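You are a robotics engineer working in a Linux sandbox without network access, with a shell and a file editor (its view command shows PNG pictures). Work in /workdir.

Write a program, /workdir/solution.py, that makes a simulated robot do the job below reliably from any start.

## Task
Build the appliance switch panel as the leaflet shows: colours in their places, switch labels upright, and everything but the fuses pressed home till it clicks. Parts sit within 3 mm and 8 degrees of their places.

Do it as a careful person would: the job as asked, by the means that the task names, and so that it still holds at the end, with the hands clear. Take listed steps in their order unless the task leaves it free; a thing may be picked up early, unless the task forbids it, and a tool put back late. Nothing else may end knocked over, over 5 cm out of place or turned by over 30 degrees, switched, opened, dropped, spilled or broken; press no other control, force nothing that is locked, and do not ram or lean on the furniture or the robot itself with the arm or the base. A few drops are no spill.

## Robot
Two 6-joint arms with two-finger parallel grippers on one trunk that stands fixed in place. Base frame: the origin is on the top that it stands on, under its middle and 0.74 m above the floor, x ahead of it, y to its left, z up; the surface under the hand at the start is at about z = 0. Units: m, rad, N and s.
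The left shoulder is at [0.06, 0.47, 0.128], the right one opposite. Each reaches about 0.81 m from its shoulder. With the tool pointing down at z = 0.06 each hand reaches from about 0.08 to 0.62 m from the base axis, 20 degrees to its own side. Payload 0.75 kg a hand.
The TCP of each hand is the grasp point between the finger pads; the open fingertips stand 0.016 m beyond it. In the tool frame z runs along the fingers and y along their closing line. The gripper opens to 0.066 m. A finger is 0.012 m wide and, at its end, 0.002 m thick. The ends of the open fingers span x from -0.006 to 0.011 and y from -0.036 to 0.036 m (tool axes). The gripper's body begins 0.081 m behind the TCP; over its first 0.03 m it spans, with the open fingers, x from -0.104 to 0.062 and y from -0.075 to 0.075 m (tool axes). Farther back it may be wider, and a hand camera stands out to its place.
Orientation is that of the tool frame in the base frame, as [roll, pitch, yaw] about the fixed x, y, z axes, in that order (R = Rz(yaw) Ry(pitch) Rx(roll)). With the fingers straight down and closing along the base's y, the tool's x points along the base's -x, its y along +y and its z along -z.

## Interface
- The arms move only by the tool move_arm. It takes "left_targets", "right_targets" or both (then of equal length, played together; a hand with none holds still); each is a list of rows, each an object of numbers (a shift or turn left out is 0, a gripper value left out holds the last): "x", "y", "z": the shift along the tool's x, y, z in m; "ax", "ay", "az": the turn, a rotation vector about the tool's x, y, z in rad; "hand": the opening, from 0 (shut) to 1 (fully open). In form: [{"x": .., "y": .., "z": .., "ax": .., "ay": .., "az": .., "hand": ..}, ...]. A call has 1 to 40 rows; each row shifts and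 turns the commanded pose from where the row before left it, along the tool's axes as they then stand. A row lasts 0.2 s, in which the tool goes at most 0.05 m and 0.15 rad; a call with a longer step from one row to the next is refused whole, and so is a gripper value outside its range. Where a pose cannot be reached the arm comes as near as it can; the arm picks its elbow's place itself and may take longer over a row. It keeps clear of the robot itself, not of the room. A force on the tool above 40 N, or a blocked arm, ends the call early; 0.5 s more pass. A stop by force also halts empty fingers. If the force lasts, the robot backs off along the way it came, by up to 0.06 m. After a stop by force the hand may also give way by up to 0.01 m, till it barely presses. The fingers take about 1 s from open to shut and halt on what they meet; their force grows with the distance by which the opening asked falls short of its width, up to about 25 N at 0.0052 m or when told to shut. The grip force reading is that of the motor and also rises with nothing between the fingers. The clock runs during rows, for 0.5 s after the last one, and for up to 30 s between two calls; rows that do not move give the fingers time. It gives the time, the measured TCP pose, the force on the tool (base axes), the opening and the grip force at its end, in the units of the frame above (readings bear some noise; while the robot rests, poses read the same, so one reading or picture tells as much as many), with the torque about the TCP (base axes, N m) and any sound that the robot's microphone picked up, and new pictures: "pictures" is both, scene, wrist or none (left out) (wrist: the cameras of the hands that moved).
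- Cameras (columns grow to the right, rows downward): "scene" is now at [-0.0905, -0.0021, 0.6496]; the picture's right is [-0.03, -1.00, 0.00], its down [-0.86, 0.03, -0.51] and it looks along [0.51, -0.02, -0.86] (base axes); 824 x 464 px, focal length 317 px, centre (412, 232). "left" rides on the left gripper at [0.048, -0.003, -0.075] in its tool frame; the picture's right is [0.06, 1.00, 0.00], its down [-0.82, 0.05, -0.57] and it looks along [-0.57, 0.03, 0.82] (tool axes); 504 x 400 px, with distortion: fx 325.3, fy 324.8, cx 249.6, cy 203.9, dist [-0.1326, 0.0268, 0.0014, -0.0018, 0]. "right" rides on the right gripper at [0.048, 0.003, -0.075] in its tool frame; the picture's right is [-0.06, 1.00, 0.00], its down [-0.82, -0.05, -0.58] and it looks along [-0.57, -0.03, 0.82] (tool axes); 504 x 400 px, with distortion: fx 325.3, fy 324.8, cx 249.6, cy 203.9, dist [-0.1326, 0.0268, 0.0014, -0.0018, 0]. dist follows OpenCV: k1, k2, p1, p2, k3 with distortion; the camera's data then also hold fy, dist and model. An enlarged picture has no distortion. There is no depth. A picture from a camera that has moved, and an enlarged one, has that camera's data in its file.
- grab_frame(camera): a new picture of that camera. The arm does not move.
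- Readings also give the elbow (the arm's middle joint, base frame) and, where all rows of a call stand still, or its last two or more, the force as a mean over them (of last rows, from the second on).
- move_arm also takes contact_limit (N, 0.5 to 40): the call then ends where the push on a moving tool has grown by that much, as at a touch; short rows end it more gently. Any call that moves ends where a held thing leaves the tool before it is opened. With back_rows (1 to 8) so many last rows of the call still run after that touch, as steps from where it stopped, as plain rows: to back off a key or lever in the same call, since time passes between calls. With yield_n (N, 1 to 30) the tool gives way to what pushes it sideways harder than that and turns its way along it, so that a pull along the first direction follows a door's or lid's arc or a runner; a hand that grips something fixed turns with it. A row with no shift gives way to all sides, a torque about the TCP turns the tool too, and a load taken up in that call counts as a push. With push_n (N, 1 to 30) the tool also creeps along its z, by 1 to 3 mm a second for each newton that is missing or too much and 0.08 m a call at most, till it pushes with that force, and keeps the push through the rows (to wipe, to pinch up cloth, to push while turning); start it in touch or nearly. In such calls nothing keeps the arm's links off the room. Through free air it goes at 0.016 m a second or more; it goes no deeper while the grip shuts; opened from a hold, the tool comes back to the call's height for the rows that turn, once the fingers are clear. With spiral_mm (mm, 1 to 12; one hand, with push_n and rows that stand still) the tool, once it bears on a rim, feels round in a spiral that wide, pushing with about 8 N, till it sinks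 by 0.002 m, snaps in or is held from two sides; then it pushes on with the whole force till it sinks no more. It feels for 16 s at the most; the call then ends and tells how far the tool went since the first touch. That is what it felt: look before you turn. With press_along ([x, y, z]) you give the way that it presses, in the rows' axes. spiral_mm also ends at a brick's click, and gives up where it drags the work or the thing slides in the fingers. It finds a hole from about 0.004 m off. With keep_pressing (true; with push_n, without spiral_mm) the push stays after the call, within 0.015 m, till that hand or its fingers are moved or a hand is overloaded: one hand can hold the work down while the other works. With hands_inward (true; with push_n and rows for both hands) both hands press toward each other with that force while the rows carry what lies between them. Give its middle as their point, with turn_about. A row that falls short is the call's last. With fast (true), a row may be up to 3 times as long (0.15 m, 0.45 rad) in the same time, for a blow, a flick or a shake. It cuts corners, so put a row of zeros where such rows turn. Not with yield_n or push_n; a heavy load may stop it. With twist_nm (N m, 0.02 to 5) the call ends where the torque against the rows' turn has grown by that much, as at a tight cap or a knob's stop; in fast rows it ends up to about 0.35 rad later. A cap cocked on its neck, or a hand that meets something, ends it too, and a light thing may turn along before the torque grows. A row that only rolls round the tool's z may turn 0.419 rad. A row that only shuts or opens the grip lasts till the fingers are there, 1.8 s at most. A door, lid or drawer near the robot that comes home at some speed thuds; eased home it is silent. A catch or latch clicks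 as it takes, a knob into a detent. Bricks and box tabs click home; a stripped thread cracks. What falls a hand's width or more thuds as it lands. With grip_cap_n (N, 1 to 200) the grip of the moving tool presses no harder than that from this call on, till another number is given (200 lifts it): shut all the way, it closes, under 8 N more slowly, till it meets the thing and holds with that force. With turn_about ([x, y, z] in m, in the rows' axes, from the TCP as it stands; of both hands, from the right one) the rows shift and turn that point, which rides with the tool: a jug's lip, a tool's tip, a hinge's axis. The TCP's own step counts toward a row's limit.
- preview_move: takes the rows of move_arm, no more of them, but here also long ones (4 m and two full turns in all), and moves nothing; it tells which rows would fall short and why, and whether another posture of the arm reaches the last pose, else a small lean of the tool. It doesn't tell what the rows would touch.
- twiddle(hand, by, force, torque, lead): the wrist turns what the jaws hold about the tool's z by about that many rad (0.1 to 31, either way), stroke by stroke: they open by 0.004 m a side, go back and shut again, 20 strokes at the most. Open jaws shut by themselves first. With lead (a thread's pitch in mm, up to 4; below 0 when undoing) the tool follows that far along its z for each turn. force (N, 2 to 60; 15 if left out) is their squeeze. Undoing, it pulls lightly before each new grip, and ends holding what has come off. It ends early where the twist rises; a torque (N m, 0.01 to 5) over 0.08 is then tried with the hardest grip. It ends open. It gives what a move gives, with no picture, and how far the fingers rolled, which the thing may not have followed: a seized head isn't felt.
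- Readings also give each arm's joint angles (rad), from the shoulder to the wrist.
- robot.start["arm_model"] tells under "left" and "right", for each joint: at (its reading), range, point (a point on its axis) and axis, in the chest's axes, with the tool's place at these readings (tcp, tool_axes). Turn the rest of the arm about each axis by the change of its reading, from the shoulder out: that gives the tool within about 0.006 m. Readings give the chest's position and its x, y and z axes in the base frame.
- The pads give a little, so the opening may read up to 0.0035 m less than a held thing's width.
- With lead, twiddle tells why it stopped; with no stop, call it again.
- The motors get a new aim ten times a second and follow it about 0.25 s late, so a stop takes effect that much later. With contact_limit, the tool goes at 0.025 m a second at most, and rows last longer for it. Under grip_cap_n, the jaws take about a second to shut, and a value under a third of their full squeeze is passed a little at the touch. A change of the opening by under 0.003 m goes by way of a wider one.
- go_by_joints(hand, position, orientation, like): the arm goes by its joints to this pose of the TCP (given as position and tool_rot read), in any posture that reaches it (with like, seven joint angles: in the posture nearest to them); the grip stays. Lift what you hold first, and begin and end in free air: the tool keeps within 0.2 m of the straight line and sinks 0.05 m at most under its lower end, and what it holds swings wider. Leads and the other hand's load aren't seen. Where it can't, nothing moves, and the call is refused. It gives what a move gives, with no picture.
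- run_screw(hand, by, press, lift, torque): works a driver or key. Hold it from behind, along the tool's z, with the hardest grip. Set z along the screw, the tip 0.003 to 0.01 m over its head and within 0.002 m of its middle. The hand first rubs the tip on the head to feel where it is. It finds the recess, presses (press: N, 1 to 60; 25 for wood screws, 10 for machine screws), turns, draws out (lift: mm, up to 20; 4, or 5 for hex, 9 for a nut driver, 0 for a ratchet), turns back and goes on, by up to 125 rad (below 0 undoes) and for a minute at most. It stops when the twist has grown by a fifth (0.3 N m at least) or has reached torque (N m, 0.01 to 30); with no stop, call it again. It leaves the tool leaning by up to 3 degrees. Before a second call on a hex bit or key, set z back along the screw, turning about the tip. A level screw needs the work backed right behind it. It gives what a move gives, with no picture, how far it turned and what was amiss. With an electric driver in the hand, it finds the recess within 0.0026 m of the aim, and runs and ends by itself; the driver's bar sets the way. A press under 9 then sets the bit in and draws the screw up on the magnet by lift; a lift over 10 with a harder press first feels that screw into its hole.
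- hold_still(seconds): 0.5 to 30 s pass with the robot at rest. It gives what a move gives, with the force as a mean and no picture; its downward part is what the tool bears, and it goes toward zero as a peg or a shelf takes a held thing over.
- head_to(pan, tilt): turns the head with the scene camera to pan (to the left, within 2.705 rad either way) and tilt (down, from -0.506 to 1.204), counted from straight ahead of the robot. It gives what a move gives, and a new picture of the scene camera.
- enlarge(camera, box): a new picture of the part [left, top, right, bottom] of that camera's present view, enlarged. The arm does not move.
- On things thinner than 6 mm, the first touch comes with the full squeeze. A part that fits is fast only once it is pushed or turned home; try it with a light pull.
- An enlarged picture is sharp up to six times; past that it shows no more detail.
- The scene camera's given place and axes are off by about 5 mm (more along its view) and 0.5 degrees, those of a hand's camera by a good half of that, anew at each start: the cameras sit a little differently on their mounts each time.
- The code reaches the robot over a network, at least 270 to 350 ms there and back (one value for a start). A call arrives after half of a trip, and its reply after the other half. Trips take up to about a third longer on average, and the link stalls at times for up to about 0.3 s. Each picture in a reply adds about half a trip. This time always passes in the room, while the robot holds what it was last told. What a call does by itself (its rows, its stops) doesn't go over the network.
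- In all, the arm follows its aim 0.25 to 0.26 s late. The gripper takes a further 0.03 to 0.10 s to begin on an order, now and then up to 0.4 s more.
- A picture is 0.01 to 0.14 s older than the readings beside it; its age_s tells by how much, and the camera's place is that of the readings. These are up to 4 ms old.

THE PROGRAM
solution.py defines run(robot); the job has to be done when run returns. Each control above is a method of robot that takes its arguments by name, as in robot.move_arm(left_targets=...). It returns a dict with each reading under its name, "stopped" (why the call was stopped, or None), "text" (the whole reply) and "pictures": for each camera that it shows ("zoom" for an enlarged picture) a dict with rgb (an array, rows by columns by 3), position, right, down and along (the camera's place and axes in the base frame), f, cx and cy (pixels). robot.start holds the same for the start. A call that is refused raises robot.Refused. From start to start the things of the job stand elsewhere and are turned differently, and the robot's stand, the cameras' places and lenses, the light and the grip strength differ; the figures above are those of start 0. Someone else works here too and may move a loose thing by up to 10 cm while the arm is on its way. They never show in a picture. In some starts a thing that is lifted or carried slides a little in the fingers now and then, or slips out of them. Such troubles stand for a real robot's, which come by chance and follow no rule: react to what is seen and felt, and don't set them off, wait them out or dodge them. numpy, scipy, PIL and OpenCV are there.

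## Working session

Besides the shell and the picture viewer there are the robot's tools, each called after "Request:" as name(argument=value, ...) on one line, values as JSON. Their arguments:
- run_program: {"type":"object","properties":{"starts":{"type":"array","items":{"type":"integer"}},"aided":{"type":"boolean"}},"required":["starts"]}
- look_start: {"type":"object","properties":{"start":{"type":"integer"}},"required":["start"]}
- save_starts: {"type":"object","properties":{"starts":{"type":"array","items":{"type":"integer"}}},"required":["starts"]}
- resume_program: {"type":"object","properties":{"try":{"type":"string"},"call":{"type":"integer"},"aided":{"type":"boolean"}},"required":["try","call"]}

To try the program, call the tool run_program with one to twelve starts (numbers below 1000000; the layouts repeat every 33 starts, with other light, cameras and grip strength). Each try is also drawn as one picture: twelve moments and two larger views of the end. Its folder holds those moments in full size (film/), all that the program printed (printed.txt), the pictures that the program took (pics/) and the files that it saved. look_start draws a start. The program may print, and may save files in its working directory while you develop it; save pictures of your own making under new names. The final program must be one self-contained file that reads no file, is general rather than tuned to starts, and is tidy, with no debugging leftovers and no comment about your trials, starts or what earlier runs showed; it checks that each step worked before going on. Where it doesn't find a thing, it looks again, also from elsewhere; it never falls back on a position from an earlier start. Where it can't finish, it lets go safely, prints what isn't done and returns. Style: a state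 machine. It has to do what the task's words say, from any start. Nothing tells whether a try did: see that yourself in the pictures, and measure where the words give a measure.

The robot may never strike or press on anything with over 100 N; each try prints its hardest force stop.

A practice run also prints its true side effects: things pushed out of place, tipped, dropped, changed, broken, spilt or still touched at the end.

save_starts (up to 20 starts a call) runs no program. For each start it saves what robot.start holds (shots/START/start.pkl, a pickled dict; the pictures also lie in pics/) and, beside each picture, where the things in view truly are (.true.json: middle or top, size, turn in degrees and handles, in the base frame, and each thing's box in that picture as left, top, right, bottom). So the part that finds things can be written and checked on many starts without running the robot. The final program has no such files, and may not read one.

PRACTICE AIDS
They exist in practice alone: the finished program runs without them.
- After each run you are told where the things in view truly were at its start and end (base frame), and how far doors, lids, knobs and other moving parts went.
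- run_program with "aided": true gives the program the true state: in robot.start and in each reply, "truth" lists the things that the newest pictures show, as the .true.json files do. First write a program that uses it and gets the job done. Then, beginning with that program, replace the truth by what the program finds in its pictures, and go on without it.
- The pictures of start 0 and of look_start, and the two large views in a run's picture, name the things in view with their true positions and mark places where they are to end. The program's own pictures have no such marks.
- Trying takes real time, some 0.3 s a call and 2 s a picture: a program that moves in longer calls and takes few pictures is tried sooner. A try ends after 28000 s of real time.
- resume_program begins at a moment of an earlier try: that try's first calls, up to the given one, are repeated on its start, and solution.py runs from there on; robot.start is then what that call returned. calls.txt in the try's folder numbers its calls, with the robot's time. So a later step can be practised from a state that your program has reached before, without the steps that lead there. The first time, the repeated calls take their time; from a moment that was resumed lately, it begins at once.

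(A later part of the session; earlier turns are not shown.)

```bash
cd /workdir; cat src/h_station.py src/i_plan.py
```

```text
# ---------------------------------------------------------------- looking and moving about

CLEAR = 0.155
ARM_NOISE = np.linalg.inv(belief(0.6 * MM, 0.15 * DEG))
LENS_NOISE = np.linalg.inv(belief(0.2 * MM, 0.15 * DEG))
JOINT_LOW = np.array([-2.9, -1.6, 0.56, -1.3, 0.25, -2.85])
JOINT_HIGH = np.array([2.9, 1.15, 2.9, 1.3, 2.05, 2.85])


def joints_for(arm, tool):
    """The joints for a tool frame, if they keep well within their ranges."""
    joints = solve_joints(arm.shoulder, tool)
    return joints if joints is not None and ((joints > JOINT_LOW) & (joints < JOINT_HIGH)).all() else None


def viewpoint(arm, target, yaw, tilt, distance, angle=25 * DEG):
    """The tool frame that shows the target from that far, at this angle off the fingers' direction."""
    rot = tool_rot(yaw, tilt)
    return pose(target - rot @ (arm.mount[:3, 3] + distance * np.array([-math.sin(angle), 0, math.cos(angle)])), rot)


def raised(arm, tool, height):
    """The tool frame lifted to this height, and drawn toward the shoulder where the arm is too short for that."""
    out = shifted(tool, EZ * max(height - tool[2, 3], 0))
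    inward = unit((arm.shoulder - tool[:3, 3]) * (1, 1, 0))
    while norm(out[:3, 3] - HAND * out[:3, 2] - arm.shoulder) > 0.597:
        out = shifted(out, 3 * MM * inward)
    return out


def pixel_reach(view, frame, trust):
    """How far in the picture a frame this well known may lie from where it is expected."""
    spread = np.linalg.inv(trust)[:3, :3]
    side = view.frame[:3, :2]
    return 3 * math.sqrt(np.trace(side.T @ spread @ side) / 2) * view.focal[0] / norm(frame[:3, 3] - view.eye)


def clearance(points, things, limit=30 * MM):
    """How far each point, in an array of any shape, lies from the table and the things."""
    flat = points.reshape(-1, 3)
    out = np.minimum(flat[:, 2] + 5 * MM, limit)
    for shape, frame in things:
        radius = np.linalg.norm(np.vstack(shape.corners), axis=1).max() + limit
        near = np.flatnonzero((np.abs(flat[:, 0] - frame[0, 3]) < radius) & (np.abs(flat[:, 1] - frame[1, 3]) < radius))
        out[near] = np.minimum(out[near], shape.distance(carry(inverse(frame), flat[near]), limit))
    return out.reshape(points.shape[:-1])


def hand_room(tools, opening, things, lifts=(0,)):
    """For each tool frame, lifted by each of the lifts, the least clearance of the fingers and of the body."""
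    tools = np.array(tools).reshape(-1, 4, 4)
    rooms = []
    for points in hand_points(opening):
        placed = points @ tools[:, :3, :3].transpose(0, 2, 1) + tools[:, None, :3, 3]
        rooms.append(np.min([clearance(placed + EZ * lift, things).min(1) for lift in lifts], axis=0))
    return rooms


def spot_shape(view, shape, starts, height):
    """Looks for a fixed thing that stands level at this height, near any of the starts."""
    tried = sorted((slide(view, shape, start, (), 24) for start in starts), key=lambda t: -t[0])
    fits = []
    for _, frame in tried[:6]:
        x, y, z = view.on_level(view.project(frame[:3, 3]), height)[0]
        fits.append(search([view], shape, flat_pose(x, y, z, heading(frame)), belief((0.02, 0.02, 0.003), (0.004, 0.01, 0.1)),
                           8, rolls=np.arange(-3, 4, 3) * DEG, keep=1))
    return max(fits, key=lambda fit: fit.share)


class Station:
    """Both arms, the cameras, the panel as far as it is built and what lies round it."""

    def __init__(self, robot):
        self.link = Link(robot)
        self.calibration = Calibration()
        self.arms = [Arm(self.link, self.calibration, side) for side in SIDES]
        self.panel = housing_shape()
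        self.fixtures, self.parts, self.clutter = {}, [], []
        self.overview = None

    def housing(self):
        return self.calibration.housing()

    def fixed_things(self):
        return [(self.panel, self.housing()), *MAST, *self.arms[0].foot(), *self.arms[1].foot()]

    def obstacles(self, without=None):
        return (self.fixed_things() + list(self.fixtures.values()) + self.clutter
                + [(part.kind.shape, part.frame) for part in self.parts if part is not without])

    # moving

    def route(self, arm, goal, pace=0.04):
        """Up, across and down to the goal."""
        start = arm.tool()
        rises = [raised(arm, frame, min(frame[2, 3] + 0.05, CLEAR)) for frame in (start, goal)]
        stops = [start, raised(arm, start, CLEAR), raised(arm, goal, CLEAR), goal]
        for k, rise, end in ((3, rises[1], stops[2]), (1, rises[0], stops[1])):
            if norm((end - rise)[:2, 3]) > 5 * MM:
                stops.insert(k, rise)
        frames = []
        for start, end in zip(stops, stops[1:]):
            if norm(gap(start, end)) > 1 * MM:
                frames += arm.glide(start, end, pace, around=min(start[2, 3], end[2, 3]) > CLEAR - 1 * MM)
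        return frames or [goal]

    def travel(self, arm, goal, pace=0.04, **options):
        for other in self.arms:
            if other is not arm:
                self.park(other)
        arm.rebase()
        return arm.follow(self.route(arm, goal, pace), **options)

    def park(self, arm):
        yaw = math.copysign(35 * DEG, arm.shoulder[1])
        spot = pose(arm.shoulder + np.array([0.27 * math.cos(yaw), 0.27 * math.sin(yaw), 0.09]), tool_rot(yaw))
        for _ in range(3):
            arm.rebase()
            if norm(gap(arm.tool(), spot)[:3]) > 0.04:
                arm.follow(self.route(arm, spot, 0.05))

    # calibrating

    def scene_view(self, picture):
        return View(picture, self.calibration.scene(camera_frame(picture)))

    def zoom(self, box):
        return self.link.call("enlarge", camera="scene", box=[float(edge) for edge in box])["pictures"]["zoom"]

    def find_housing(self, tilt):
        """Finds the housing with the scene camera, and learns from it how that camera sits."""
        cal = self.calibration
        self.overview = self.link.call("head_to", pan=0.0, tilt=tilt)["pictures"]["scene"]
        view = self.scene_view(self.overview)
        starts = [flat_pose(x, y, DECK * MM, yaw * DEG) for x in (0.2, 0.28, 0.36, 0.44)
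                  for y in np.arange(-0.24, 0.25, 0.08) for yaw in (-5, 0, 5)]
        rough = spot_shape(view, self.panel, starts, DECK * MM)
        if rough.share < 0.5:
            return False
        cal.state[36:38] = rough.frame[:2, 3]
        middle = view.project(rough.frame[:3, 3])[0]
        picture = self.zoom(np.r_[middle - view.size / 7, middle + view.size / 7])
        view, given = self.scene_view(picture), camera_frame(picture)
        frame, slopes, trust = cal.expect(
            lambda state: view.frame @ inverse(cal.scene(given, state)) @ cal.housing(state), LENS_NOISE)
        fit = search([view], self.panel, rough.frame, trust, 16)
        if fit.share > 0.6:
            cal.learn(frame, slopes, fit, LENS_NOISE)
        return fit.share > 0.6

    def find_fixtures(self):
        """Finds the leaflet and the fuse rack, which the hands must keep clear of."""
        view, (x, y, _) = self.scene_view(self.overview), self.housing()[:3, 3]
        for name, shape, xs, ys, yaws in (
                ("leaflet", leaflet_shape(), (0.15, 0.25, 0.35, 0.45), np.arange(-0.3, 0.31, 0.1), (-6, -3, 0, 3, 6)),
                ("fuse rack", fuse_rack_shape(), (0.02, 0.1, 0.18), (-0.3, -0.23), (0,))):
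            fit = spot_shape(view, shape, [flat_pose(x + a, y + b, 0, c * DEG) for a, b, c in product(xs, ys, yaws)], 0.0)
            if fit.share > 0.5:
                self.fixtures[name] = (shape, flat_pose(*fit.frame[:2, 3], 0, heading(fit.frame)))

    def see_fingers(self, arm, view):
        """Learns from the fingertips in a view how the camera sits on the hand."""
        cal = self.calibration
        frame, slopes, trust = cal.expect(lambda state: view.frame @ inverse(cal.mount(arm, state)), LENS_NOISE)
        reach, shape = pixel_reach(view, frame, trust), finger_shape(arm.opening())
        fit = search([view], shape, frame, trust, max(reach, 6), depths=np.arange(-14, 15, 2) * MM if reach > 12 else (0,))
        if fit.share > 0.6:
            cal.learn(frame, slopes, fit, LENS_NOISE)
        return fit.share > 0.6

    def see_panel(self, arm, view, hiding=()):
        """Finds the panel in a hand's view and learns from it; returns its frame as the arm now reckons, or None."""
        cal, joints = self.calibration, arm.joints()
        frame, slopes, trust = cal.expect(lambda state: view.frame @ inverse(
            cal.tool(arm, joints, state) @ cal.mount(arm, state)) @ cal.housing(state), ARM_NOISE)
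        reach = pixel_reach(view, frame, trust)
        blockers, wide = [(*thing, 1 * MM) for thing in (arm.jaws(), *hiding)], reach > 16
        fit = search([view], self.panel, frame, trust / 4, max(reach, 8), blockers, keep=3 if wide else 1,
                     rolls=np.arange(-4, 5, 2) * DEG if wide else (0,), depths=(-12 * MM, 0, 12 * MM) if wide else (0,))
        if fit.share < 0.55:
            return None
        seen = inverse(view.frame) @ fit.frame
        cal.learn(frame, slopes, fit, ARM_NOISE)
        view.frame = arm.tool() @ cal.mount(arm)
        return view.frame @ seen

    def calibrate(self, arm):
        """Shows the hand's camera its fingers and the housing; tells whether it saw enough of both."""
        sign = -math.copysign(1, arm.shoulder[1])
        bare = pose(arm.shoulder + (0.27, 0, 0.02), tool_rot(0, -10 * DEG))
        fingers = sum(self.see_fingers(arm, self.travel(arm, bare, hand=opening, still=4, picture=True))
                      for opening in (0.055, 0.036, 0.016))
        panels = 0
        for yaw, tilt, distance in ((60, 10, 0.24), (90, 25, 0.19), (135, 10, 0.2), (90, -5, 0.2), (20, 5, 0.2),
                                    (-20, -5, 0.2), (60, 30, 0.2), (90, 10, 0.17)):
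            goal = raised(arm, viewpoint(arm, self.housing()[:3, 3], sign * yaw * DEG, tilt * DEG, distance), 0.11)
            if hand_room(goal, OPEN, self.obstacles())[1][0] > 25 * MM:
                panels += self.see_panel(arm, self.travel(arm, goal, hand=OPEN, still=1, picture=True)) is not None
        return fingers >= 2 and panels >= 3

    # surveying

    def bench_view(self):
        """The bench as the scene camera shows it, put together from enlarged pieces."""
        plain = self.scene_view(self.overview)
        width, height = plain.size
        rows = plain.project([(BENCH[1, 0], 0, 0.04), (BENCH[0, 0] + 0.02, 0, 0)])[:, 1]
        tall = min(max(np.ptp(rows) / 2, height / 3 + 1), height / 2)
        wide, zoom = tall * width / height, height / tall
        top = np.clip(rows.mean() - tall, 0, height - 2 * tall)
        whole = dict(self.overview, f=self.overview["f"] * zoom, cx=self.overview["cx"] * zoom,
                     cy=(self.overview["cy"] - top) * zoom, rgb=np.zeros((2 * height, round(width * zoom), 3), np.uint8))
        for upper, left in product((top, top + tall), np.linspace(0, width - wide, 3)):
            piece = self.zoom((left, upper, left + wide, upper + tall))
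            scale = whole["f"] / piece["f"]
            place = [(scale, 0, whole["cx"] - 0.5 - scale * (piece["cx"] - 0.5)),
                     (0, scale, whole["cy"] - 0.5 - scale * (piece["cy"] - 0.5))]
            size = whole["rgb"].shape[1::-1]
            covered = cv2.warpAffine(np.ones((height, width), np.uint8), np.array(place), size, flags=cv2.INTER_NEAREST)
            pasted = cv2.warpAffine(np.ascontiguousarray(piece["rgb"]), np.array(place), size, borderMode=cv2.BORDER_REPLICATE)
            whole["rgb"][covered > 0] = pasted[covered > 0]
        return self.scene_view(whole)

    def finder(self, view, hiding):
        return Finder(view, list(self.fixtures.values()), self.fixed_things() + hiding)

    def survey(self, wanted):
        """Looks over the bench with both arms out of the way."""
        for arm in self.arms:
            self.park(arm)
        finder = self.finder(self.bench_view(), self.arms[0].limbs() + self.arms[1].limbs())
        self.parts = finder.find(self.parts, wanted)
        racked = [part.middle() for part in self.parts if part.kind in YOKES and part.middle()[2] > RACK_TOP * MM]
        if racked and "yoke rack" not in self.fixtures:
            self.fixtures["yoke rack"] = (yoke_rack_shape(), flat_pose(*np.mean(racked, axis=0)[:2]))
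            finder.free &= ~finder.view.outline([self.fixtures["yoke rack"]], 3)
        self.clutter = finder.clutter()

    def hand_survey(self, arm, view, spot, wanted):
        """Looks over the bench round a spot with a hand's camera."""
        finder = self.finder(view, [arm.jaws()])
        far = [part for part in self.parts if norm(part.middle() - spot) > 0.1]
        finder.free &= view.outline([(block_shape(220, 0, 45), pose(spot))])
        for part in far:
            finder.claim(part)
        near = [part for part in self.parts if part not in far]
        self.parts = far + finder.find(near, wanted - Counter((part.kind, part.colour) for part in far))
# ---------------------------------------------------------------- choosing arm and grip

TILTS = np.arange(-30, 41, 5) * DEG
RISE = 45 * MM
OVER_HOME = 4 * MM
RELAY_COST = 3.0
BENCH_BEND, PANEL_BEND = 0.62, 0.85


@dataclass(eq=False)
class Grip:
    """A way to hold a part: the tool's frame in the part's, the width there and what speaks against it."""

    tool: np.ndarray
    width: float
    cost: float


@dataclass(eq=False)
class Move:
    """One lift of a part from its frame to a goal, which is a step's slot or else a spot on the bench."""

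    arm: Arm
    part: Part
    grip: Grip
    frame: np.ndarray
    opening: float
    goal: np.ndarray
    step: Step
    cost: float


def grips(kind):
    """The grips from above; round parts are turned by their twins."""
    found = []
    for side, width in enumerate(kind.widths):
        yaws = () if width is None else (90, -90) if kind.period > math.pi else (90,)
        for yaw, tilt in product(yaws, TILTS):
            rot = tool_rot((yaw - 90 * side) * DEG, tilt)
            depth = (kind.hold - kind.floor - 5 * abs(math.sin(tilt))) / math.cos(tilt)
            tool = pose(EZ * kind.hold * MM - rot @ (TIP - EZ * depth * MM), rot)
            found.append(Grip(tool, width * MM, ((tilt / DEG - 5) / 24) ** 2))
    return found


def strain(arm, tool, bent):
    """What speaks against a tool frame for this arm: being folded up, or stretched out near the least elbow angle."""
    joints = joints_for(arm, tool)
    if joints is None or joints[2] < bent or joints_for(arm, shifted(tool, EZ * RISE)) is None:
        return math.inf
    return (max(0, bent + 0.4 - joints[2]) / 0.3) ** 2 + (max(0, joints[2] - 2.5) / 0.4) ** 2 + 0.05 * joints[5] ** 2


def pose_costs(arm, tools, openings, things, bent):
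    """For each tool frame its cost with the best of the openings, and that opening."""
    costs = np.array([strain(arm, tool, bent) for tool in tools])
    chosen, able = np.zeros(len(tools)), np.flatnonzero(np.isfinite(costs))
    if len(able):
        tightness = []
        for rank, opening in enumerate(openings):
            fingers, body = hand_room(np.array(tools)[able], opening, things, (0, RISE / 2))
            tight = 0.5 * rank + (np.maximum(0, 6 * MM - fingers) / (3 * MM)) ** 2 + ((30 * MM - body) / (15 * MM)) ** 2
            tightness.append(np.where((fingers > 1.5 * MM) & (body > 6 * MM), tight, math.inf))
        costs[able] += np.min(tightness, axis=0)
        chosen[able] = np.array(openings)[np.argmin(tightness, axis=0)]
    return costs, chosen


class Planner:
    """Finds the cheapest way for a part into its slot, if need be by way of a spot on the bench."""

    def __init__(self, station):
        self.station, self.refused = station, []
        self.grips = {}

    def options(self, kind, frame, things, rooms, bent, ways):
        """For each arm and grip at this frame of a part: the cost, the twin of the frame to use and the opening."""
        ways = ways or self.grips.setdefault(kind, grips(kind))
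        twins, table = np.array([frame @ twin for twin in kind.twins()]), {}
        for arm, width in product(self.station.arms, {grip.width for grip in ways}):
            alike = [grip for grip in ways if grip.width == width]
            tools = [twin @ grip.tool for grip in alike for twin in twins]
            costs, openings = pose_costs(arm, tools, [min(width + room, OPEN) for room in rooms], things, bent)
            for side, tool, penalty in self.refused:
                if side == arm.side:
                    costs += penalty * (np.abs(np.array(tools) - tool)[:, :3] < (0.3, 0.3, 0.3, 0.02)).all((1, 2))
            for grip, row, opening in zip(alike, costs.reshape(len(alike), -1), openings.reshape(len(alike), -1)):
                if np.isfinite(row.min()):
                    table[arm, grip] = (row.min(), twins[row.argmin()], opening[row.argmin()])
        return table

    def refuse(self, arm, tool, penalty=math.inf):
        """Speaks against tool frames like this one from now on."""
        self.refused.append((arm.side, tool, min(penalty, 1e3)))

    def bench_options(self, part, frame, ways=None):
        return self.options(part.kind, frame, self.station.obstacles(part), (15 * MM, 8 * MM), BENCH_BEND, ways)

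    def slot_options(self, step, things, room=4 * MM):
        frame = shifted(self.station.housing() @ step.slot, EZ * OVER_HOME)
        table = self.options(step.kind, frame, things, (room,), PANEL_BEND, None)
        return {key: value for key, value in table.items() if key[1].width == step.kind.widths[0] * MM}

    def revisit(self, step, built):
        """A move that only takes the hand back to a part in the panel, or None."""
        station = self.station
        rest = panel_shape([other for other in built if (other.x, other.y) != (step.x, step.y)])
        things = [(rest if shape is station.panel else shape, frame) for shape, frame in station.obstacles()]
        moves = [Move(arm, Part(step.kind, step.colour, goal), grip, goal, opening, goal, step, cost + grip.cost)
                 for (arm, grip), (cost, goal, opening) in self.slot_options(step, things, 8 * MM).items()]
        return min(moves, key=lambda move: move.cost, default=None)

    def spots(self, part):
        """Free frames for the part on the bench between the arms."""
        grid = np.array([(x, y, 4 * MM) for x in np.arange(0.1, 0.56, 0.015) for y in np.arange(-0.36, 0.37, 0.015)])
        things = self.station.obstacles(part)
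        room = np.min([shape.distance(carry(inverse(frame), grid), 0.09) for shape, frame in things], axis=0)
        far = np.max([np.linalg.norm((grid - arm.shoulder)[:, :2], axis=1) for arm in self.station.arms], axis=0)
        merit = np.where(room > min(part.kind.size[:2]) / 2 + 18 * MM, 2 * room - np.maximum(far, 0.55), -math.inf)
        outline = part.kind.corners[:, None] + np.linspace(0, 1, 9)[:, None] * (part.kind.corners * (0, -2, 0))[:, None]
        for _ in range(6):
            if np.isfinite(merit.max()):
                x, y, _ = best = grid[merit.argmax()]
                merit[np.linalg.norm(grid - best, axis=1) < 0.07] = -math.inf
                frames = [flat_pose(x, y, 0, yaw) for yaw in part.kind.turns(30 * DEG)]
                yield from (frame for frame in frames if all(
                    shape.distance(carry(inverse(place) @ frame, outline.reshape(-1, 3)), 0.02).min() > 12 * MM
                    for shape, place in things))

    def plan(self, part, step):
        """The first move of the cheapest way, or None."""
        def best(sources, targets, goal_step=None, extra=0.0):
            moves = [Move(arm, part, grip, *sources[arm, grip][1:], targets[arm, grip][1], goal_step,
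                          grip.cost + sources[arm, grip][0] + targets[arm, grip][0] + extra)
                     for arm, grip in sources if (arm, grip) in targets]
            return min(moves, key=lambda move: move.cost, default=None)

        here, there = self.bench_options(part, part.frame), self.slot_options(step, self.station.obstacles())
        chosen = best(here, there, step)
        if not here or not there:
            return None
        least = sum(min(cost + key[1].cost for key, (cost, _, _) in table.items()) for table in (here, there))
        for frame in self.spots(part):
            if chosen and chosen.cost < least + RELAY_COST + 0.7:
                break
            between = self.bench_options(part, frame)
            second = best(between, there)
            first = best(here, between, None, second.cost + RELAY_COST) if second else None
            if first and (chosen is None or first.cost < chosen.cost):
                chosen = first
        return chosen if chosen and chosen.cost < 1e3 else None

    def aside(self, move, held):
        """The best frame on the bench for setting down the part as it now sits in the hand, or None."""
        grip, options = Grip(inverse(held), move.grip.width, 0.0), []
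        for frame in self.spots(move.part):
            cost, twin, _ = self.bench_options(move.part, frame, [grip]).get((move.arm, grip), (math.inf, None, None))
            options.append((cost + 0.05 * len(options), twin))
        return min(options, key=lambda option: option[0], default=(0, None))[1]

    def lookout(self, spot):
        """An arm and a tool frame from which its camera sees a spot on the bench, or None."""
        station, ways = self.station, []
        around = carry(inverse(station.housing()), spot + np.array(list(product((-0.015, 0.02), (-0.04, 0.04), (0.005,)))))
        for arm, yaw, tilt in product(station.arms, np.arange(0, 360, 30) * DEG, (-25 * DEG, -10 * DEG, 10 * DEG, 30 * DEG)):
            tool = viewpoint(arm, spot, yaw, tilt, 0.26, 20 * DEG)
            joints = joints_for(arm, tool)
            if joints is not None and tool[2, 3] > 0.1:
                eye = carry(inverse(station.housing()), (tool @ arm.mount)[:3, 3])
                cost = 5 * station.panel.hides(eye, around, 0).mean() + abs(tilt) + abs(joints[2] - 1.7) + 0.2 * abs(joints[5])
                ways.append((cost, arm, tool))
        for _, arm, tool in sorted(ways, key=lambda way: way[0]):
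            if min(room[0] for room in hand_room(tool, OPEN, station.obstacles())) > 20 * MM:
                return arm, tool
        return None
```

```bash
cd /workdir; cat src/e_kinds.py src/f_finder.py; cat dev/build.py; ls runs | head -60 | tr '\n' ' '
```

```text
# ---------------------------------------------------------------- the parts and the order of work

@dataclass(eq=False)
class Kind:
    """A kind of part and how it is handled. Lengths in mm; heights from the part's underside."""

    name: str
    shape: Shape
    period: float   # the turn about its axis after which it looks the same; 0 if it is round
    home: float     # the height of its underside over the deck when it is home
    way_in: tuple   # how far above home it first meets the panel, enters its fit and is let go
    hold: float     # the height at which the fingers take it
    floor: float    # the lowest that the fingertips may come beside it
    widths: tuple   # its widths there along x and y
    ledges: tuple   # the height at which it is pressed home and the opening for that; then the same under a cover

    def __post_init__(self):
        self.entry, self.mouth, self.loose = np.array(self.way_in) * MM
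        self.corners = np.vstack(self.shape.corners)
        self.size = np.ptp(self.corners, axis=0)
        self.centre = EZ * self.size[2] / 2
        self.long = self.size[1] > 0.1

    def turns(self, step):
        """The yaws at which it looks different."""
        return np.arange(0, self.period - 1e-6, step) if self.period else np.zeros(1)

    def twins(self):
        """Turns about its axis that change nothing."""
        return [flat_pose(0, 0, 0, yaw) for yaw in np.arange(0, 2 * math.pi - 1e-6, self.period or 15 * DEG)]


YOKES = [Kind(name + " yoke", yoke_shape(name == "fuse"), 2 * math.pi, 0, (11, 11, 6), 4.5, 0, (46, None), ((8, 38),))
         for name in ("switch", "fuse")]
COVERS = [Kind(name + " cover", cover_shape(name == "fuse"), math.pi, 0.5, (17, 10.5, 6), 8, 3, (52, None), ((13, 43),))
          for name in ("switch", "fuse")]
SWITCH = Kind("switch", switch_shape(), 2 * math.pi, -14, (22, 22, 14), 32, 27.3, (32.2, 22.1), ((24, 33.8), (35, 28.4)))
BARREL = Kind("barrel", barrel_shape(), 0, -14, (22, 22, 15), 32, 27.3, (21, None), ((24, 22.6), (36, 17.2)))
FUSE = Kind("fuse", fuse_shape(), 0, 1, (26, 26, 18), 31, 25, (10, None), ((38, 3),))
CAP = Kind("cap", cap_shape(), 0, 22, (19, 5, 3.3), 13, 7, (22, None), ((20, 1),))

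CIRCUITS = ("orange", "blue", "green", "yellow")
RATINGS = ("brown", "black", "brown", "red")


@dataclass(eq=False)
class Step:
    """One part of the panel: its kind, its colour and its place on the deck in mm."""

    kind: Kind
    colour: str
    x: float
    y: float = 0.0

    def __post_init__(self):
        self.slot = pose(np.array([self.x, self.y, self.kind.home]) * MM)

    def __str__(self):
        place = "" if self.kind.long else " for place %d" % (SLOTS.index(self.y) + 1)
        return "%s %s%s" % (self.colour, self.kind.name, place)


def leaflet_stages():
    """The leaflet's stages in their order; within a stage the order is free."""
    def row(kind, colours, x):
        return [Step(kind, colour, x, y) for colour, y in zip(colours, SLOTS)]

    def pair(kinds, colour):
        return [Step(kind, colour, x) for kind, x in zip(kinds, (-ROW, ROW))]

    return [pair(YOKES, "grey"), row(SWITCH, CIRCUITS, -ROW), row(BARREL, CIRCUITS, ROW), pair(COVERS, "white"),
            row(FUSE, RATINGS, ROW), row(CAP, ["black"] * 4, ROW)]


def panel_shape(steps):
    """The housing with these steps' parts in their places."""
    shape = housing_shape()
    for step in steps:
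        shape.join(step.kind.shape, step.slot)
    return shape


@dataclass(eq=False)
class Part:
    """A loose part where it was last seen."""

    kind: Kind
    colour: str
    frame: np.ndarray
    score: float = 0.0

    def middle(self):
        return carry(self.frame, self.kind.centre)
# ---------------------------------------------------------------- finding loose parts in a picture

TINTS = {"table": (0, 0), "plain": (-0.19, 0.28), "blue": (-0.61, 0.73), "green": (-0.85, -0.27),
         "yellow": (0.0, -1.0), "orange": (0.58, -0.58), "red": (0.9, 0.07), "brown": (0.19, -0.1)}
TINT = {name: index for index, name in enumerate(TINTS)}
BENCH = np.array([(-0.03, -0.70), (0.76, 0.58)])
GOOD = 0.6


def on_bench(points):
    return ((points[..., :2] > BENCH[0]) & (points[..., :2] < BENCH[1])).all(-1)


def rest_poses(kind, fallen):
    """The ways in which a part may lie with its middle over the origin."""
    if fallen:
        return []
    return [np.eye(4)] + ([pose(EZ * RACK_TOP * MM)] if kind in YOKES else [])


class Finder:
    """Finds parts in one view by their colour against the table's, and by their edges."""

    def __init__(self, view, fixtures, hiding=()):
        self.view, self.blockers = view, [(shape, frame, 1 * MM) for shape, frame in hiding]
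        width, height = view.size
        grid = np.mgrid[0:height + 8:8, 0:width + 8:8][::-1].transpose(1, 2, 0)
        bench = on_bench(view.on_level(grid.reshape(-1, 2), 0.0)).reshape(grid.shape[:2])
        self.hidden = view.outline(hiding, 2)
        self.free = bench.repeat(8, 0).repeat(8, 1)[:height, :width] & ~view.outline(fixtures, 3) & ~grown(self.hidden, 1)
        logs = np.log(view.soft + 6)
        sample = logs[::3, ::3][self.free[::3, ::3]] if self.free[::3, ::3].sum() > 300 else logs.reshape(-1, 3)
        self.light = logs[..., 1] - np.median(sample[:, 1])
        self.chroma = logs[..., ::2] - logs[..., 1:2] - np.median(sample[:, ::2] - sample[:, 1:2], axis=0)
        self.tint = np.argmin([((self.chroma - np.float32(tint)) ** 2).sum(2) for tint in TINTS.values()], axis=0)
        self.tint[(self.tint == TINT["table"]) & (self.light < -1.1)] = TINT["plain"]
        self.tint[(self.tint == TINT["brown"]) & (self.light > -0.15)] = TINT["table"]

    def visible(self, part):
        """The share of a part that this view should show."""
        points = carry(part.frame, part.kind.corners)
        pixels = self.view.project(points)
        inside = self.view.inside(pixels) & ((points - self.view.eye) @ self.view.frame[:3, 2] > 0.02)
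        u, v = pixels[inside].astype(int).T
        return (~self.hidden[v, u]).sum() / len(points)

    def fuse_colour(self, frame):
        axis = carry(frame, np.outer(np.linspace(10, 27, 18) * MM, EZ))
        sight = unit(self.view.eye - axis[0])
        facing = unit(sight - frame[:3, 2] * (sight @ frame[:3, 2]))
        side = np.cross(frame[:3, 2], facing)
        pixels = self.view.project(np.vstack([axis + (4.5 * facing + k * side) * MM for k in (-2, 0, 2)]))
        u, v = np.round(pixels[self.view.inside(pixels)]).astype(int).T
        u, v = u[~self.hidden[v, u]], v[~self.hidden[v, u]]
        if len(u) < 9 or norm(pixels[17] - pixels[0]) < 7:
            return None
        darker = self.light[v, u] <= np.percentile(self.light[v, u], 60)
        red = np.median(self.chroma[v, u, 0][darker])
        return "red" if red > 0.45 else "brown" if red > 0.12 else "black" if red < 0.07 else None

    def judge(self, kind, colour, fit, view, window):
        """A part for this fit, scored by its edges and by how well its colour fills its outline."""
        inside = view.outline([(kind.shape, fit.frame)])
        seen = ~self.hidden[window]
        core, halo = grown(inside, -1) & seen, grown(inside, 4) & ~grown(inside, 2) & seen & self.free[window]
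        if core.sum() < 12 or fit.count < 12:
            return Part(kind, colour, fit.frame)
        match, light = self.tint[window] == TINT.get(colour, TINT["plain"]), self.light[window]
        if kind is FUSE:
            match = (self.tint[window] == TINT["plain"]) & (light > -0.5)
        elif kind is CAP:
            match = match & (light < -0.2)
        elif kind.long:
            match = match & ((light > 0.15) == (kind in COVERS))
        wanted = 0.15 if kind is FUSE else 0.45 if kind.long else 0.7
        fill, spill = min(match[core].mean() / wanted, 1), match[halo].sum() / (halo.sum() + 10)
        colour = self.fuse_colour(fit.frame) if kind is FUSE else colour
        return Part(kind, colour, fit.frame, fit.share * fill * (1 - 0.7 * spill))

    def fit(self, kind, colour, starts, reach, lift=1 * MM, tip=0.3 * DEG):
        """The best part near these frames; reach, lift and tip tell how far off they may be."""
        middle = carry(starts[0], kind.centre)
        scale = self.view.scale(middle)
        view, window = self.view.crop(self.view.project(middle)[0], (norm(kind.size) * 0.7 + reach) * scale + 12)
        tried = sorted(((*slide(view, kind.shape, start, self.blockers, max(reach * scale, 4)), start)
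                        for start in starts), key=lambda t: -t[0])
        parts = []
        for _, slid, start in tried[:3]:
            middle = carry(start, kind.centre)
            frame = shifted(start, view.on_level(view.project(carry(slid, kind.centre)), middle[2])[0] - middle)
            fit = refine([view], kind.shape, frame, belief((0.02, 0.02, lift), (tip, tip, 10 * DEG)), None, self.blockers)
            parts.append(self.judge(kind, colour, fit, view, window))
        return max(parts, key=lambda part: part.score)

    def claim(self, part):
        self.free &= ~self.view.outline([(part.kind.shape, part.frame)], 3)

    def blobs(self):
        """Patches that aren't table and aren't accounted for, the largest first: area, tint and pixels."""
        found = []
        for name in list(TINTS)[1:]:
            mask = grown(grown((self.tint == TINT[name]) & self.free, -1), 1)
            count, labels, stats, middles = cv2.connectedComponentsWithStats(mask.astype(np.uint8))
            for k in range(1, count):
                left, top, width, height, size = stats[k]
                area = size / self.view.scale(self.view.on_level(middles[k], 0.02)[0]) ** 2 / MM ** 2
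                if area > 25:
                    rows, columns = np.nonzero(labels[top:top + height, left:left + width] == k)
                    found.append((area, name, np.column_stack([columns + left, rows + top])))
        return sorted(found, key=lambda blob: -blob[0])

    def clutter(self):
        """Blocks that stand for the larger blobs which no part explains."""
        blocks = []
        for area, tint, pixels in self.blobs():
            if area > 250 and tint != "brown":
                height = min(1.1 * math.sqrt(area), 70)
                middle, size, yaw = cv2.minAreaRect(np.float32(self.view.on_level(pixels, height / 2 * MM)[:, :2] / MM))
                if min(size) > 9:
                    blocks.append((block_shape(size, 0, height), flat_pose(*np.array(middle) * MM, 0, yaw * DEG)))
        return blocks

    def explain(self, area, tint, pixels, wanted, fallen):
        """The best of the wanted parts for a blob."""
        if tint in CIRCUITS:
            options = [(SWITCH, tint), (BARREL, tint)] if area > 150 else []
        else:
            options = [(FUSE, None)] if area < 1200 else []
            options += [(CAP, "black")] if 100 < area < 3000 and tint == "plain" else []
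            options += [(kind, "grey" if kind in YOKES else "white") for kind in YOKES + COVERS
                        if 1500 < area < 25000 and tint == "plain"]
        parts = []
        for kind, colour in options:
            if not any(count > 0 and k is kind and colour in (c, None) for (k, c), count in wanted.items()):
                continue
            for rest in rest_poses(kind, fallen):
                spots = self.view.on_level(pixels, carry(rest, kind.centre)[2])
                x, y, _ = spots.mean(0)
                reach = np.ptp(spots, axis=0).max() * 0.25 + (16 if kind is FUSE else 6) * MM
                yaws = kind.turns(5 * DEG if kind.long else 15 * DEG) if lean(rest) < 0.1 else np.arange(24) * 15 * DEG
                parts.append(self.fit(kind, colour, [flat_pose(x, y, 0, yaw) @ rest for yaw in yaws], reach))
        return max(parts, key=lambda part: part.score, default=None)

    def find(self, known, wanted):
        """The known parts that are still there or out of view, and those of the wanted that are new."""
        parts = []
        for part in known:
            visible = self.visible(part)
            seen = self.fit(part.kind, part.colour, [part.frame], 8 * MM) if visible > 0.3 else None
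            if seen and seen.score > GOOD - 0.1 and visible > 0.7:
                part.frame, part.colour = seen.frame, part.colour or seen.colour
            elif visible > 0.7:
                continue
            parts.append(part)
            self.claim(part)
        wanted = wanted - Counter((part.kind, part.colour) for part in parts)
        for fallen in (False, False, True):
            for area, tint, pixels in self.blobs():
                if self.free[pixels[:, 1], pixels[:, 0]].mean() > 0.9:
                    part = self.explain(area, tint, pixels, wanted, fallen)
                    if part and part.score > GOOD and all(norm(part.middle() - p.middle()) > 9 * MM for p in parts):
                        parts.append(part)
                        wanted[part.kind, part.colour] -= 1
                        self.claim(part)
        return parts
import sys,glob
parts=[open(f).read().rstrip('\n')+'\n\n\n' for f in sorted(glob.glob('/workdir/src/*.py'))]
if len(sys.argv)>1: parts+=[open('/workdir/dev/hooks.py').read()]+[open(f).read() for f in sys.argv[1:]]+['\nrun=guarded(run)\n']
src=''.join(parts).rstrip('\n')+'\n'; compile(src,'solution.py','exec'); open('/workdir/solution.py','w').write(src); print(len(src.split('\n')),'lines')
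002_start1 003_start0 004_start0 005_start0 006_start0 006_start12 006_start7 007_start0 008_start0 009_start1 009_start10 009_start11 009_start14 009_start17 009_start19 009_start3 009_start5 010_start10 011_start0 011_start1 011_start10 012_start0 012_start10 013_start1 013_start10 014_start0 014_start1 014_start10 014_start3 015_start0 015_start2 016_start10 016_start11 016_start13 016_start15 016_start37 016_start39 016_start4 016_start43 016_start44 016_start46 016_start48 016_start6 017_start1 017_start12 017_start14 017_start16 017_start17 017_start18 017_start19 017_start2 017_start5 017_start7 017_start8 017_start9 018_start16 018_start7 019_start33 019_start34 019_start35 
```

```bash
cd /workdir; ls runs | tail -22 | tr '\n' ' '; echo; cut -c1-700 runs/023_start35/log.txt | head -50
```

```text
017_start5 017_start7 017_start8 017_start9 018_start16 018_start7 019_start33 019_start34 019_start35 019_start36 019_start37 019_start38 019_start39 019_start41 019_start42 019_start43 019_start44 019_start45 020_start35 021_start35 022_start35 023_start35 
[1] ## cap 15 left 5
[6]    hover drift[0.62 -0.75 2.30] miss[0.47 1.92 -6.16] | drift[-0.13 0.76 -1.80] miss[0.26 -0.35 -2.87]
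[6]    at [-0.4  0.   9.9]
[9]    walk near -1.2,-0.3,2.7/1 -2.1,-0.3,-0.0/3 -2.1,-0.3,-0.0/3
[17]    !! heard: snap
[17]    bear {'keep_pressing': True} 1:-2.0,-0.2,-0.0/-3,-1,3 2:-1.8,-0.2,-0.1/-2,0,6 3:-1.7,-0.2,-0.1/-3,-1,6 4:-1.5,-0.3,-0.2/-1,-1,7 5:-1.3,-0.2,-0.2/1,-1,8 6:-1.4,-0.3,-0.3/3,1,10 7:-1.4,-0.3,-0.3/3,-1,10 8:-1.5,-0.6,-1.4/2,-0,13 *snap
[18]    bear {'rows': 10, 'keep_pressing': True} 1:-2.0,-0.5,-1.4/-2,1,8
[21]    leave -0.1,-0.6,6.0/-2 0.4,-0.4,12.8/-2 2.6,-0.4,22.3/-1
[23] ## cap -15 left 10
[26]    hover drift[0.55 0.16 1.61] miss[-0.24 0.18 -3.46]
[26]    at [ 0.3  0.1 10.5]
[29]    walk near -0.0,0.2,6.2/2 -0.9,0.1,2.3/1 -1.3,0.1,0.3/1
[35]    !! heard: snap
[35]    bear {'keep_pressing': True, 'yield_n': 1} 1:-1.1,0.2,0.1/-2,-0,4 2:-1.0,0.2,0.1/-1,-0,4 3:-0.7,0.2,0.0/-2,-2,5 4:-0.8,0.3,0.0/1,0,6 5:-1.0,0.2,0.0/-2,-0,5 6:-1.0,-0.3,-1.3/4,0,8 *snap
[36]    !! heard: pop
[36]    bear {'rows': 10, 'keep_pressing': True, 'yield_n': 1} 1:-2.6,-0.1,-1.4/0,1,7 *pop
[39]    leave -2.3,0.0,5.1/-1 -0.3,0.0,12.6/-1 0.6,0.2,20.6/-2
[41] ## cap 45 left 5
[44]    hover drift[1.03 -0.75 2.30] miss[-1.18 -0.17 -4.35]
[44]    at [ 0.6  1.  11.3]
[47]    walk near -0.8,1.0,3.3/-0 -0.8,0.8,2.6/2 -2.1,1.1,-0.0/2
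[55]    !! heard: snap
[55]    bear {} 1:-2.0,1.1,-0.2/-1,-0,4 2:-2.0,1.1,-0.2/-1,0,4 3:-1.8,1.1,-0.2/-0,0,5 4:-1.7,1.2,-0.3/-1,-1,6 5:-1.7,1.1,-0.3/-1,-0,7 6:-1.6,1.2,-0.3/-1,-0,9 7:-1.3,1.2,-0.4/-1,1,10 8:-1.8,1.1,-1.4/1,-0,12 *snap
[56]    bear {'rows': 10} 1:-1.8,1.1,-1.2/1,0,4
[59]    leave -1.6,1.0,2.2/-1 0.1,0.9,9.3/-2 1.8,0.9,17.6/-2
[61] ## cap -45 left 15
[64]    hover drift[-0.19 0.58 0.21] miss[0.47 0.62 -0.75]
[64]    at [ 0.2 -0.7  7.7]
[67]    walk near 0.0,-0.5,7.6/2 -2.1,-0.3,0.7/-2 -1.8,-0.3,0.7/2
[68]    !! heard: snap, pop, pop
[68]    bear {'keep_pressing': True} 8:-0.8,-0.5,-0.8/-2,0,8 *snap+pop+pop
[69]    !! heard: snap
[69]    bear {'rows': 10, 'keep_pressing': True} 1:-1.2,-0.5,-0.7/-2,-0,6 *snap
[72]    leave -1.0,-0.8,2.7/-0 0.7,-0.9,10.5/-2 2.4,-0.6,18.0/-2
```

```bash
cd /workdir; cat > /tmp/a.py <<'E'
import pickle,numpy as np
np.set_printoptions(linewidth=200,suppress=True,precision=1)
L=pickle.load(open('runs/023_start35/log.pkl','rb'))
for a,b in ((6,21),(44,59)):
  q0=None
  for d in L[a-1:b]:
    if 'left_position' not in d: continue
    q=np.array(d['left_joint angles']); p=np.array(d['left_position']); r=np.array(d['left_tool_rot'])
    if q0 is None: q0,p0,r0=q,p,r; print(q,p,r)
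    print(d['n'],'%.1f'%d['time'],d['kw'].get('push_n'),(q-q0)*1e3,(p-p0)*1e3,(r-r0)*1e3,d['left_contact_force'],d.get('left_mean force'),d['left_moment'],d.get('heard'))
print({k:v for k,v in L[12].items() if k not in('pics',)})
E
python3 /tmp/a.py
```

```text
[0.9 0.5 0.  1.1 0.  1.4 0. ] [0.4 0.1 0.1] [-3.1  0.1  2.3]
6 1007.2 None [0. 0. 0. 0. 0. 0. 0.] [0. 0. 0.] [0. 0. 0.] [0.2, 0.4, 0.1] [0.67, -0.84, 0.75] [0.02, 0.02, 0.0] None
7 1008.4 None [ 0. 12.  0.  6.  1. -4.  0.] [-0.6  0.3 -7.2] [  2. -12.   1.] [-0.5, 0.2, 1.0] None [0.08, 0.07, 0.0] None
8 1009.7 None [ 0. 19.  0.  2.  1.  1.  0.] [-1.   0.9 -9.9] [  2. -22.   0.] [-3.0, 3.4, 2.9] None [-0.07, -0.04, -0.02] None
9 1010.9 None [ 0. 19.  0.  2.  0.  1.  0.] [-1.   0.9 -9.9] [  2. -22.   0.] [-1.3, 1.7, 2.6] None [0.02, 0.01, 0.01] None
10 1013.0 1 [ 0. 19.  0.  2.  0.  1.  0.] [-0.9  0.8 -9.9] [  2. -22.   0.] [-2.1, 1.7, 3.1] [-1.81, 2.29, 3.58] [-0.06, -0.05, 0.02] None
11 1015.0 2 [ 0. 19.  0.  0.  0.  1.  0.] [ -0.8   0.7 -10. ] [  2. -22.   0.] [-0.9, 1.4, 5.9] [-1.48, 1.63, 3.93] [0.1, 0.12, 0.01] None
12 1017.0 3 [ 0. 19.  0.  0.  0.  1.  0.] [ -0.7   0.6 -10. ] [  2. -22.   0.] [-2.4, 1.4, 5.7] [-1.61, 1.82, 4.84] [0.09, 0.05, 0.0] None
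13 1019.1 4 [ 0. 19.  0.  0.  1.  1.  0.] [ -0.7   0.4 -10.1] [  2. -20.   0.] [-1.0, 0.4, 7.3] [-0.97, 0.76, 6.58] [0.08, 0.05, -0.01] None
14 1021.1 5 [ 0. 19.  0.  0.  1.  1.  0.] [ -0.5   0.3 -10.1] [  2. -20.   0.] [0.2, -1.1, 7.7] [-1.52, 1.45, 6.53] [0.1, 0.15, -0.03] None
15 1023.1 6 [ 0. 19.  0.  2.  1.  0.  0.] [ -0.6   0.3 -10.2] [  2. -20.   0.] [2.0, -1.7, 10.5] [-0.5, 0.54, 8.47] [0.19, 0.15, -0.03] None
16 1025.2 7 [ 0. 19.  0.  2.  1.  0.  0.] [ -0.6   0.3 -10.2] [  2. -20.   0.] [1.0, -2.4, 10.2] [-0.8, 0.55, 9.06] [0.18, 0.17, 0.0] None
17 1027.2 8 [ 2. 19.  0.  6.  1. -4.  0.] [ -0.9   0.3 -11.3] [  2. -20.   0.] [0.9, -1.5, 13.2] [-0.49, 0.3, 9.46] [0.19, 0.16, 0.01] snap
18 1030.0 1 [ 2. 24.  0. -3.  1.  8.  0.] [ -1.1   0.6 -11.3] [  2. -29.   0.] [-0.4, 1.6, 8.4] [-1.95, 2.47, 4.0] [0.11, 0.07, 0.01] None
19 1031.2 None [  2.  30.   0. -36.   1.  38.   0.] [ 0.  -1.  -3.9] [  0. -29.   0.] [-3.9, 4.6, -2.0] None [-0.11, -0.08, -0.02] None
20 1032.4 None [  2.  31.   0. -62.   1.  64.   0.] [ 0.5 -1.3  2.9] [  0. -31.   0.] [-3.7, 5.3, -1.5] None [-0.07, -0.1, -0.02] None
21 1033.7 None [   2.   37.    0. -104.    1.   97.    0.] [ 1.8 -3.  12.4] [  0. -29.   0.] [-3.7, 6.2, -1.2] None [-0.1, -0.07, 0.03] None
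[0.9 0.4 0.  1.3 0.  1.3 0. ] [0.4 0.1 0.1] [-3.1  0.1  2.3]
44 1102.2 None [0. 0. 0. 0. 0. 0. 0.] [0. 0. 0.] [0. 0. 0.] [-0.8, 0.1, -0.4] [-0.82, 0.82, -0.92] [0.0, -0.07, -0.01] None
45 1103.6 None [ 0. 12.  0.  5.  2.  0.  0.] [-0.8  0.9 -8.1] [  0. -17.   0.] [-3.7, 3.1, -0.5] None [-0.09, -0.04, 0.0] None
46 1104.9 None [ 0. 14.  0.  5.  2. -1.  0.] [-0.9  0.8 -8.8] [  0. -17.   0.] [0.4, 0.0, 2.4] None [0.06, 0.08, 0.01] None
47 1106.1 None [ 0. 20.  0.  3.  2.  6.  0.] [ -1.4   1.8 -11.4] [  0. -28.   0.] [-1.7, 2.6, 1.6] None [0.02, 0.0, 0.01] None
48 1108.2 1 [ 0. 20.  0.  3.  2.  6.  0.] [ -1.3   1.7 -11.6] [  0. -28.   0.] [-0.8, 0.9, 3.7] [-0.44, 0.64, 3.68] [0.06, 0.04, -0.01] None
49 1110.2 2 [ 0. 20.  0.  3.  2.  6.  0.] [ -1.3   1.7 -11.6] [  0. -28.   0.] [-0.8, 1.1, 4.0] [-0.4, 0.81, 4.32] [0.05, 0.03, -0.03] None
50 1112.2 3 [ 0. 20.  0.  3.  0.  6.  0.] [ -1.2   1.6 -11.6] [  0. -28.   0.] [0.2, 0.3, 4.8] [-0.67, 0.54, 4.81] [0.12, 0.1, 0.02] None
51 1114.2 4 [ 0. 20.  0.  3.  0.  4.  0.] [ -1.1   1.6 -11.7] [  0. -28.   0.] [-1.3, 0.6, 5.9] [-0.55, 0.67, 6.17] [0.12, 0.1, 0.02] None
52 1116.3 5 [ 0. 20.  0.  3.  0.  4.  0.] [ -1.1   1.5 -11.7] [  0. -28.   0.] [-0.7, 0.6, 7.1] [-0.35, 0.33, 7.05] [0.16, 0.11, 0.02] None
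53 1118.3 6 [ 0. 20.  0.  3.  0.  4.  0.] [ -1.    1.5 -11.7] [  0. -28.   0.] [-0.9, 0.8, 8.7] [-0.42, 0.24, 7.88] [0.16, 0.12, 0.0] None
54 1120.4 7 [ 0. 20.  0.  5.  0.  2.  0.] [ -0.8   1.3 -11.8] [  1. -26.   0.] [-0.3, 1.4, 9.6] [0.49, 0.07, 9.39] [0.08, 0.1, 0.0] None
55 1122.4 8 [ 0. 20.  0.  8.  2. -1.  0.] [ -1.2   1.6 -12.8] [  1. -26.   0.] [0.3, -1.0, 11.9] [0.51, -0.51, 9.62] [0.21, 0.18, 0.03] snap
56 1125.2 1 [ 0. 22.  0.  3.  0.  4.  0.] [ -1.2   1.5 -12.6] [  0. -29.   0.] [0.5, -0.5, 3.7] [-1.67, 1.84, 1.68] [0.12, 0.06, 0.0] None
57 1126.5 None [ 0. 24.  0. -9.  0. 20.  0.] [-1.1  1.3 -9.2] [ -1. -33.   0.] [-3.7, 4.7, -1.3] None [-0.09, -0.05, 0.02] None
58 1127.7 None [  0.  24.   0. -37.   0.  46.   0.] [-0.1  0.  -2.1] [ -1. -33.   0.] [-3.2, 4.4, -1.7] None [-0.09, -0.08, 0.02] None
59 1128.9 None [  0.  26.   0. -67.   0.  74.   0.] [ 1.  -1.3  6.2] [ -1. -33.   0.] [-4.6, 4.7, -1.5] None [-0.08, -0.08, 0.0] None
{'stopped': None, 'time': 1019.1, 'left_position': [0.38, 0.0635, 0.1114], 'left_tool_rot': [-3.136, 0.051, 2.279], 'left_contact_force': [-1.0, 0.4, 7.3], 'left_mean force': [-0.97, 0.76, 6.58], 'left_still pressing with': 4, 'left_moment': [0.08, 0.05, -0.01], 'left_grip_width': 0.0, 'left_grip_force': 18.7, 'left_joint angles': [0.902, 0.56, 0.0, 1.141, 0.003, 1.389, 0.038], 'left_elbow': [0.1893, 0.3068, 0.351], 'right_position': [0.2753, -0.6318, 0.2207], 'right_tool_rot': [-3.065, -0.016, 2.52], 'right_contact_force': [0.1, -0.4, -0.8], 'right_mean force': [0.32, -0.13, -0.06], 'right_moment': [0.0, 0.02, -0.02], 'right_grip_width': 0.0658, 'right_grip_force': 0.0, 'right_joint angles': [-0.586, -0.284, 0.0, 1.897, -0.077, 1.546, 0.035], 'right_elbow': [0.0388, -0.4532, 0.4333], "left joints allow a turn about the tool's z of": [2.967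, -2.967], 'chest position': [0.0001, 0.0, 0.128], 'chest axes': [[1.0, 0.0, 0.0001], [0.0, 1.0, 0.0], [-0.0001, 0.0, 1.0]], 'head pan, tilt': [0.002, 1.049], 'call': 'move_arm', 'kw': {'left_targets': [{}, {}, {}, {}, {}, {}], 'push_n': 4, 'press_along': [0.2458955630493595, 0.013886085533385283, 0.9691968568166194], 'keep_pressing': True}, 'n': 13}
```

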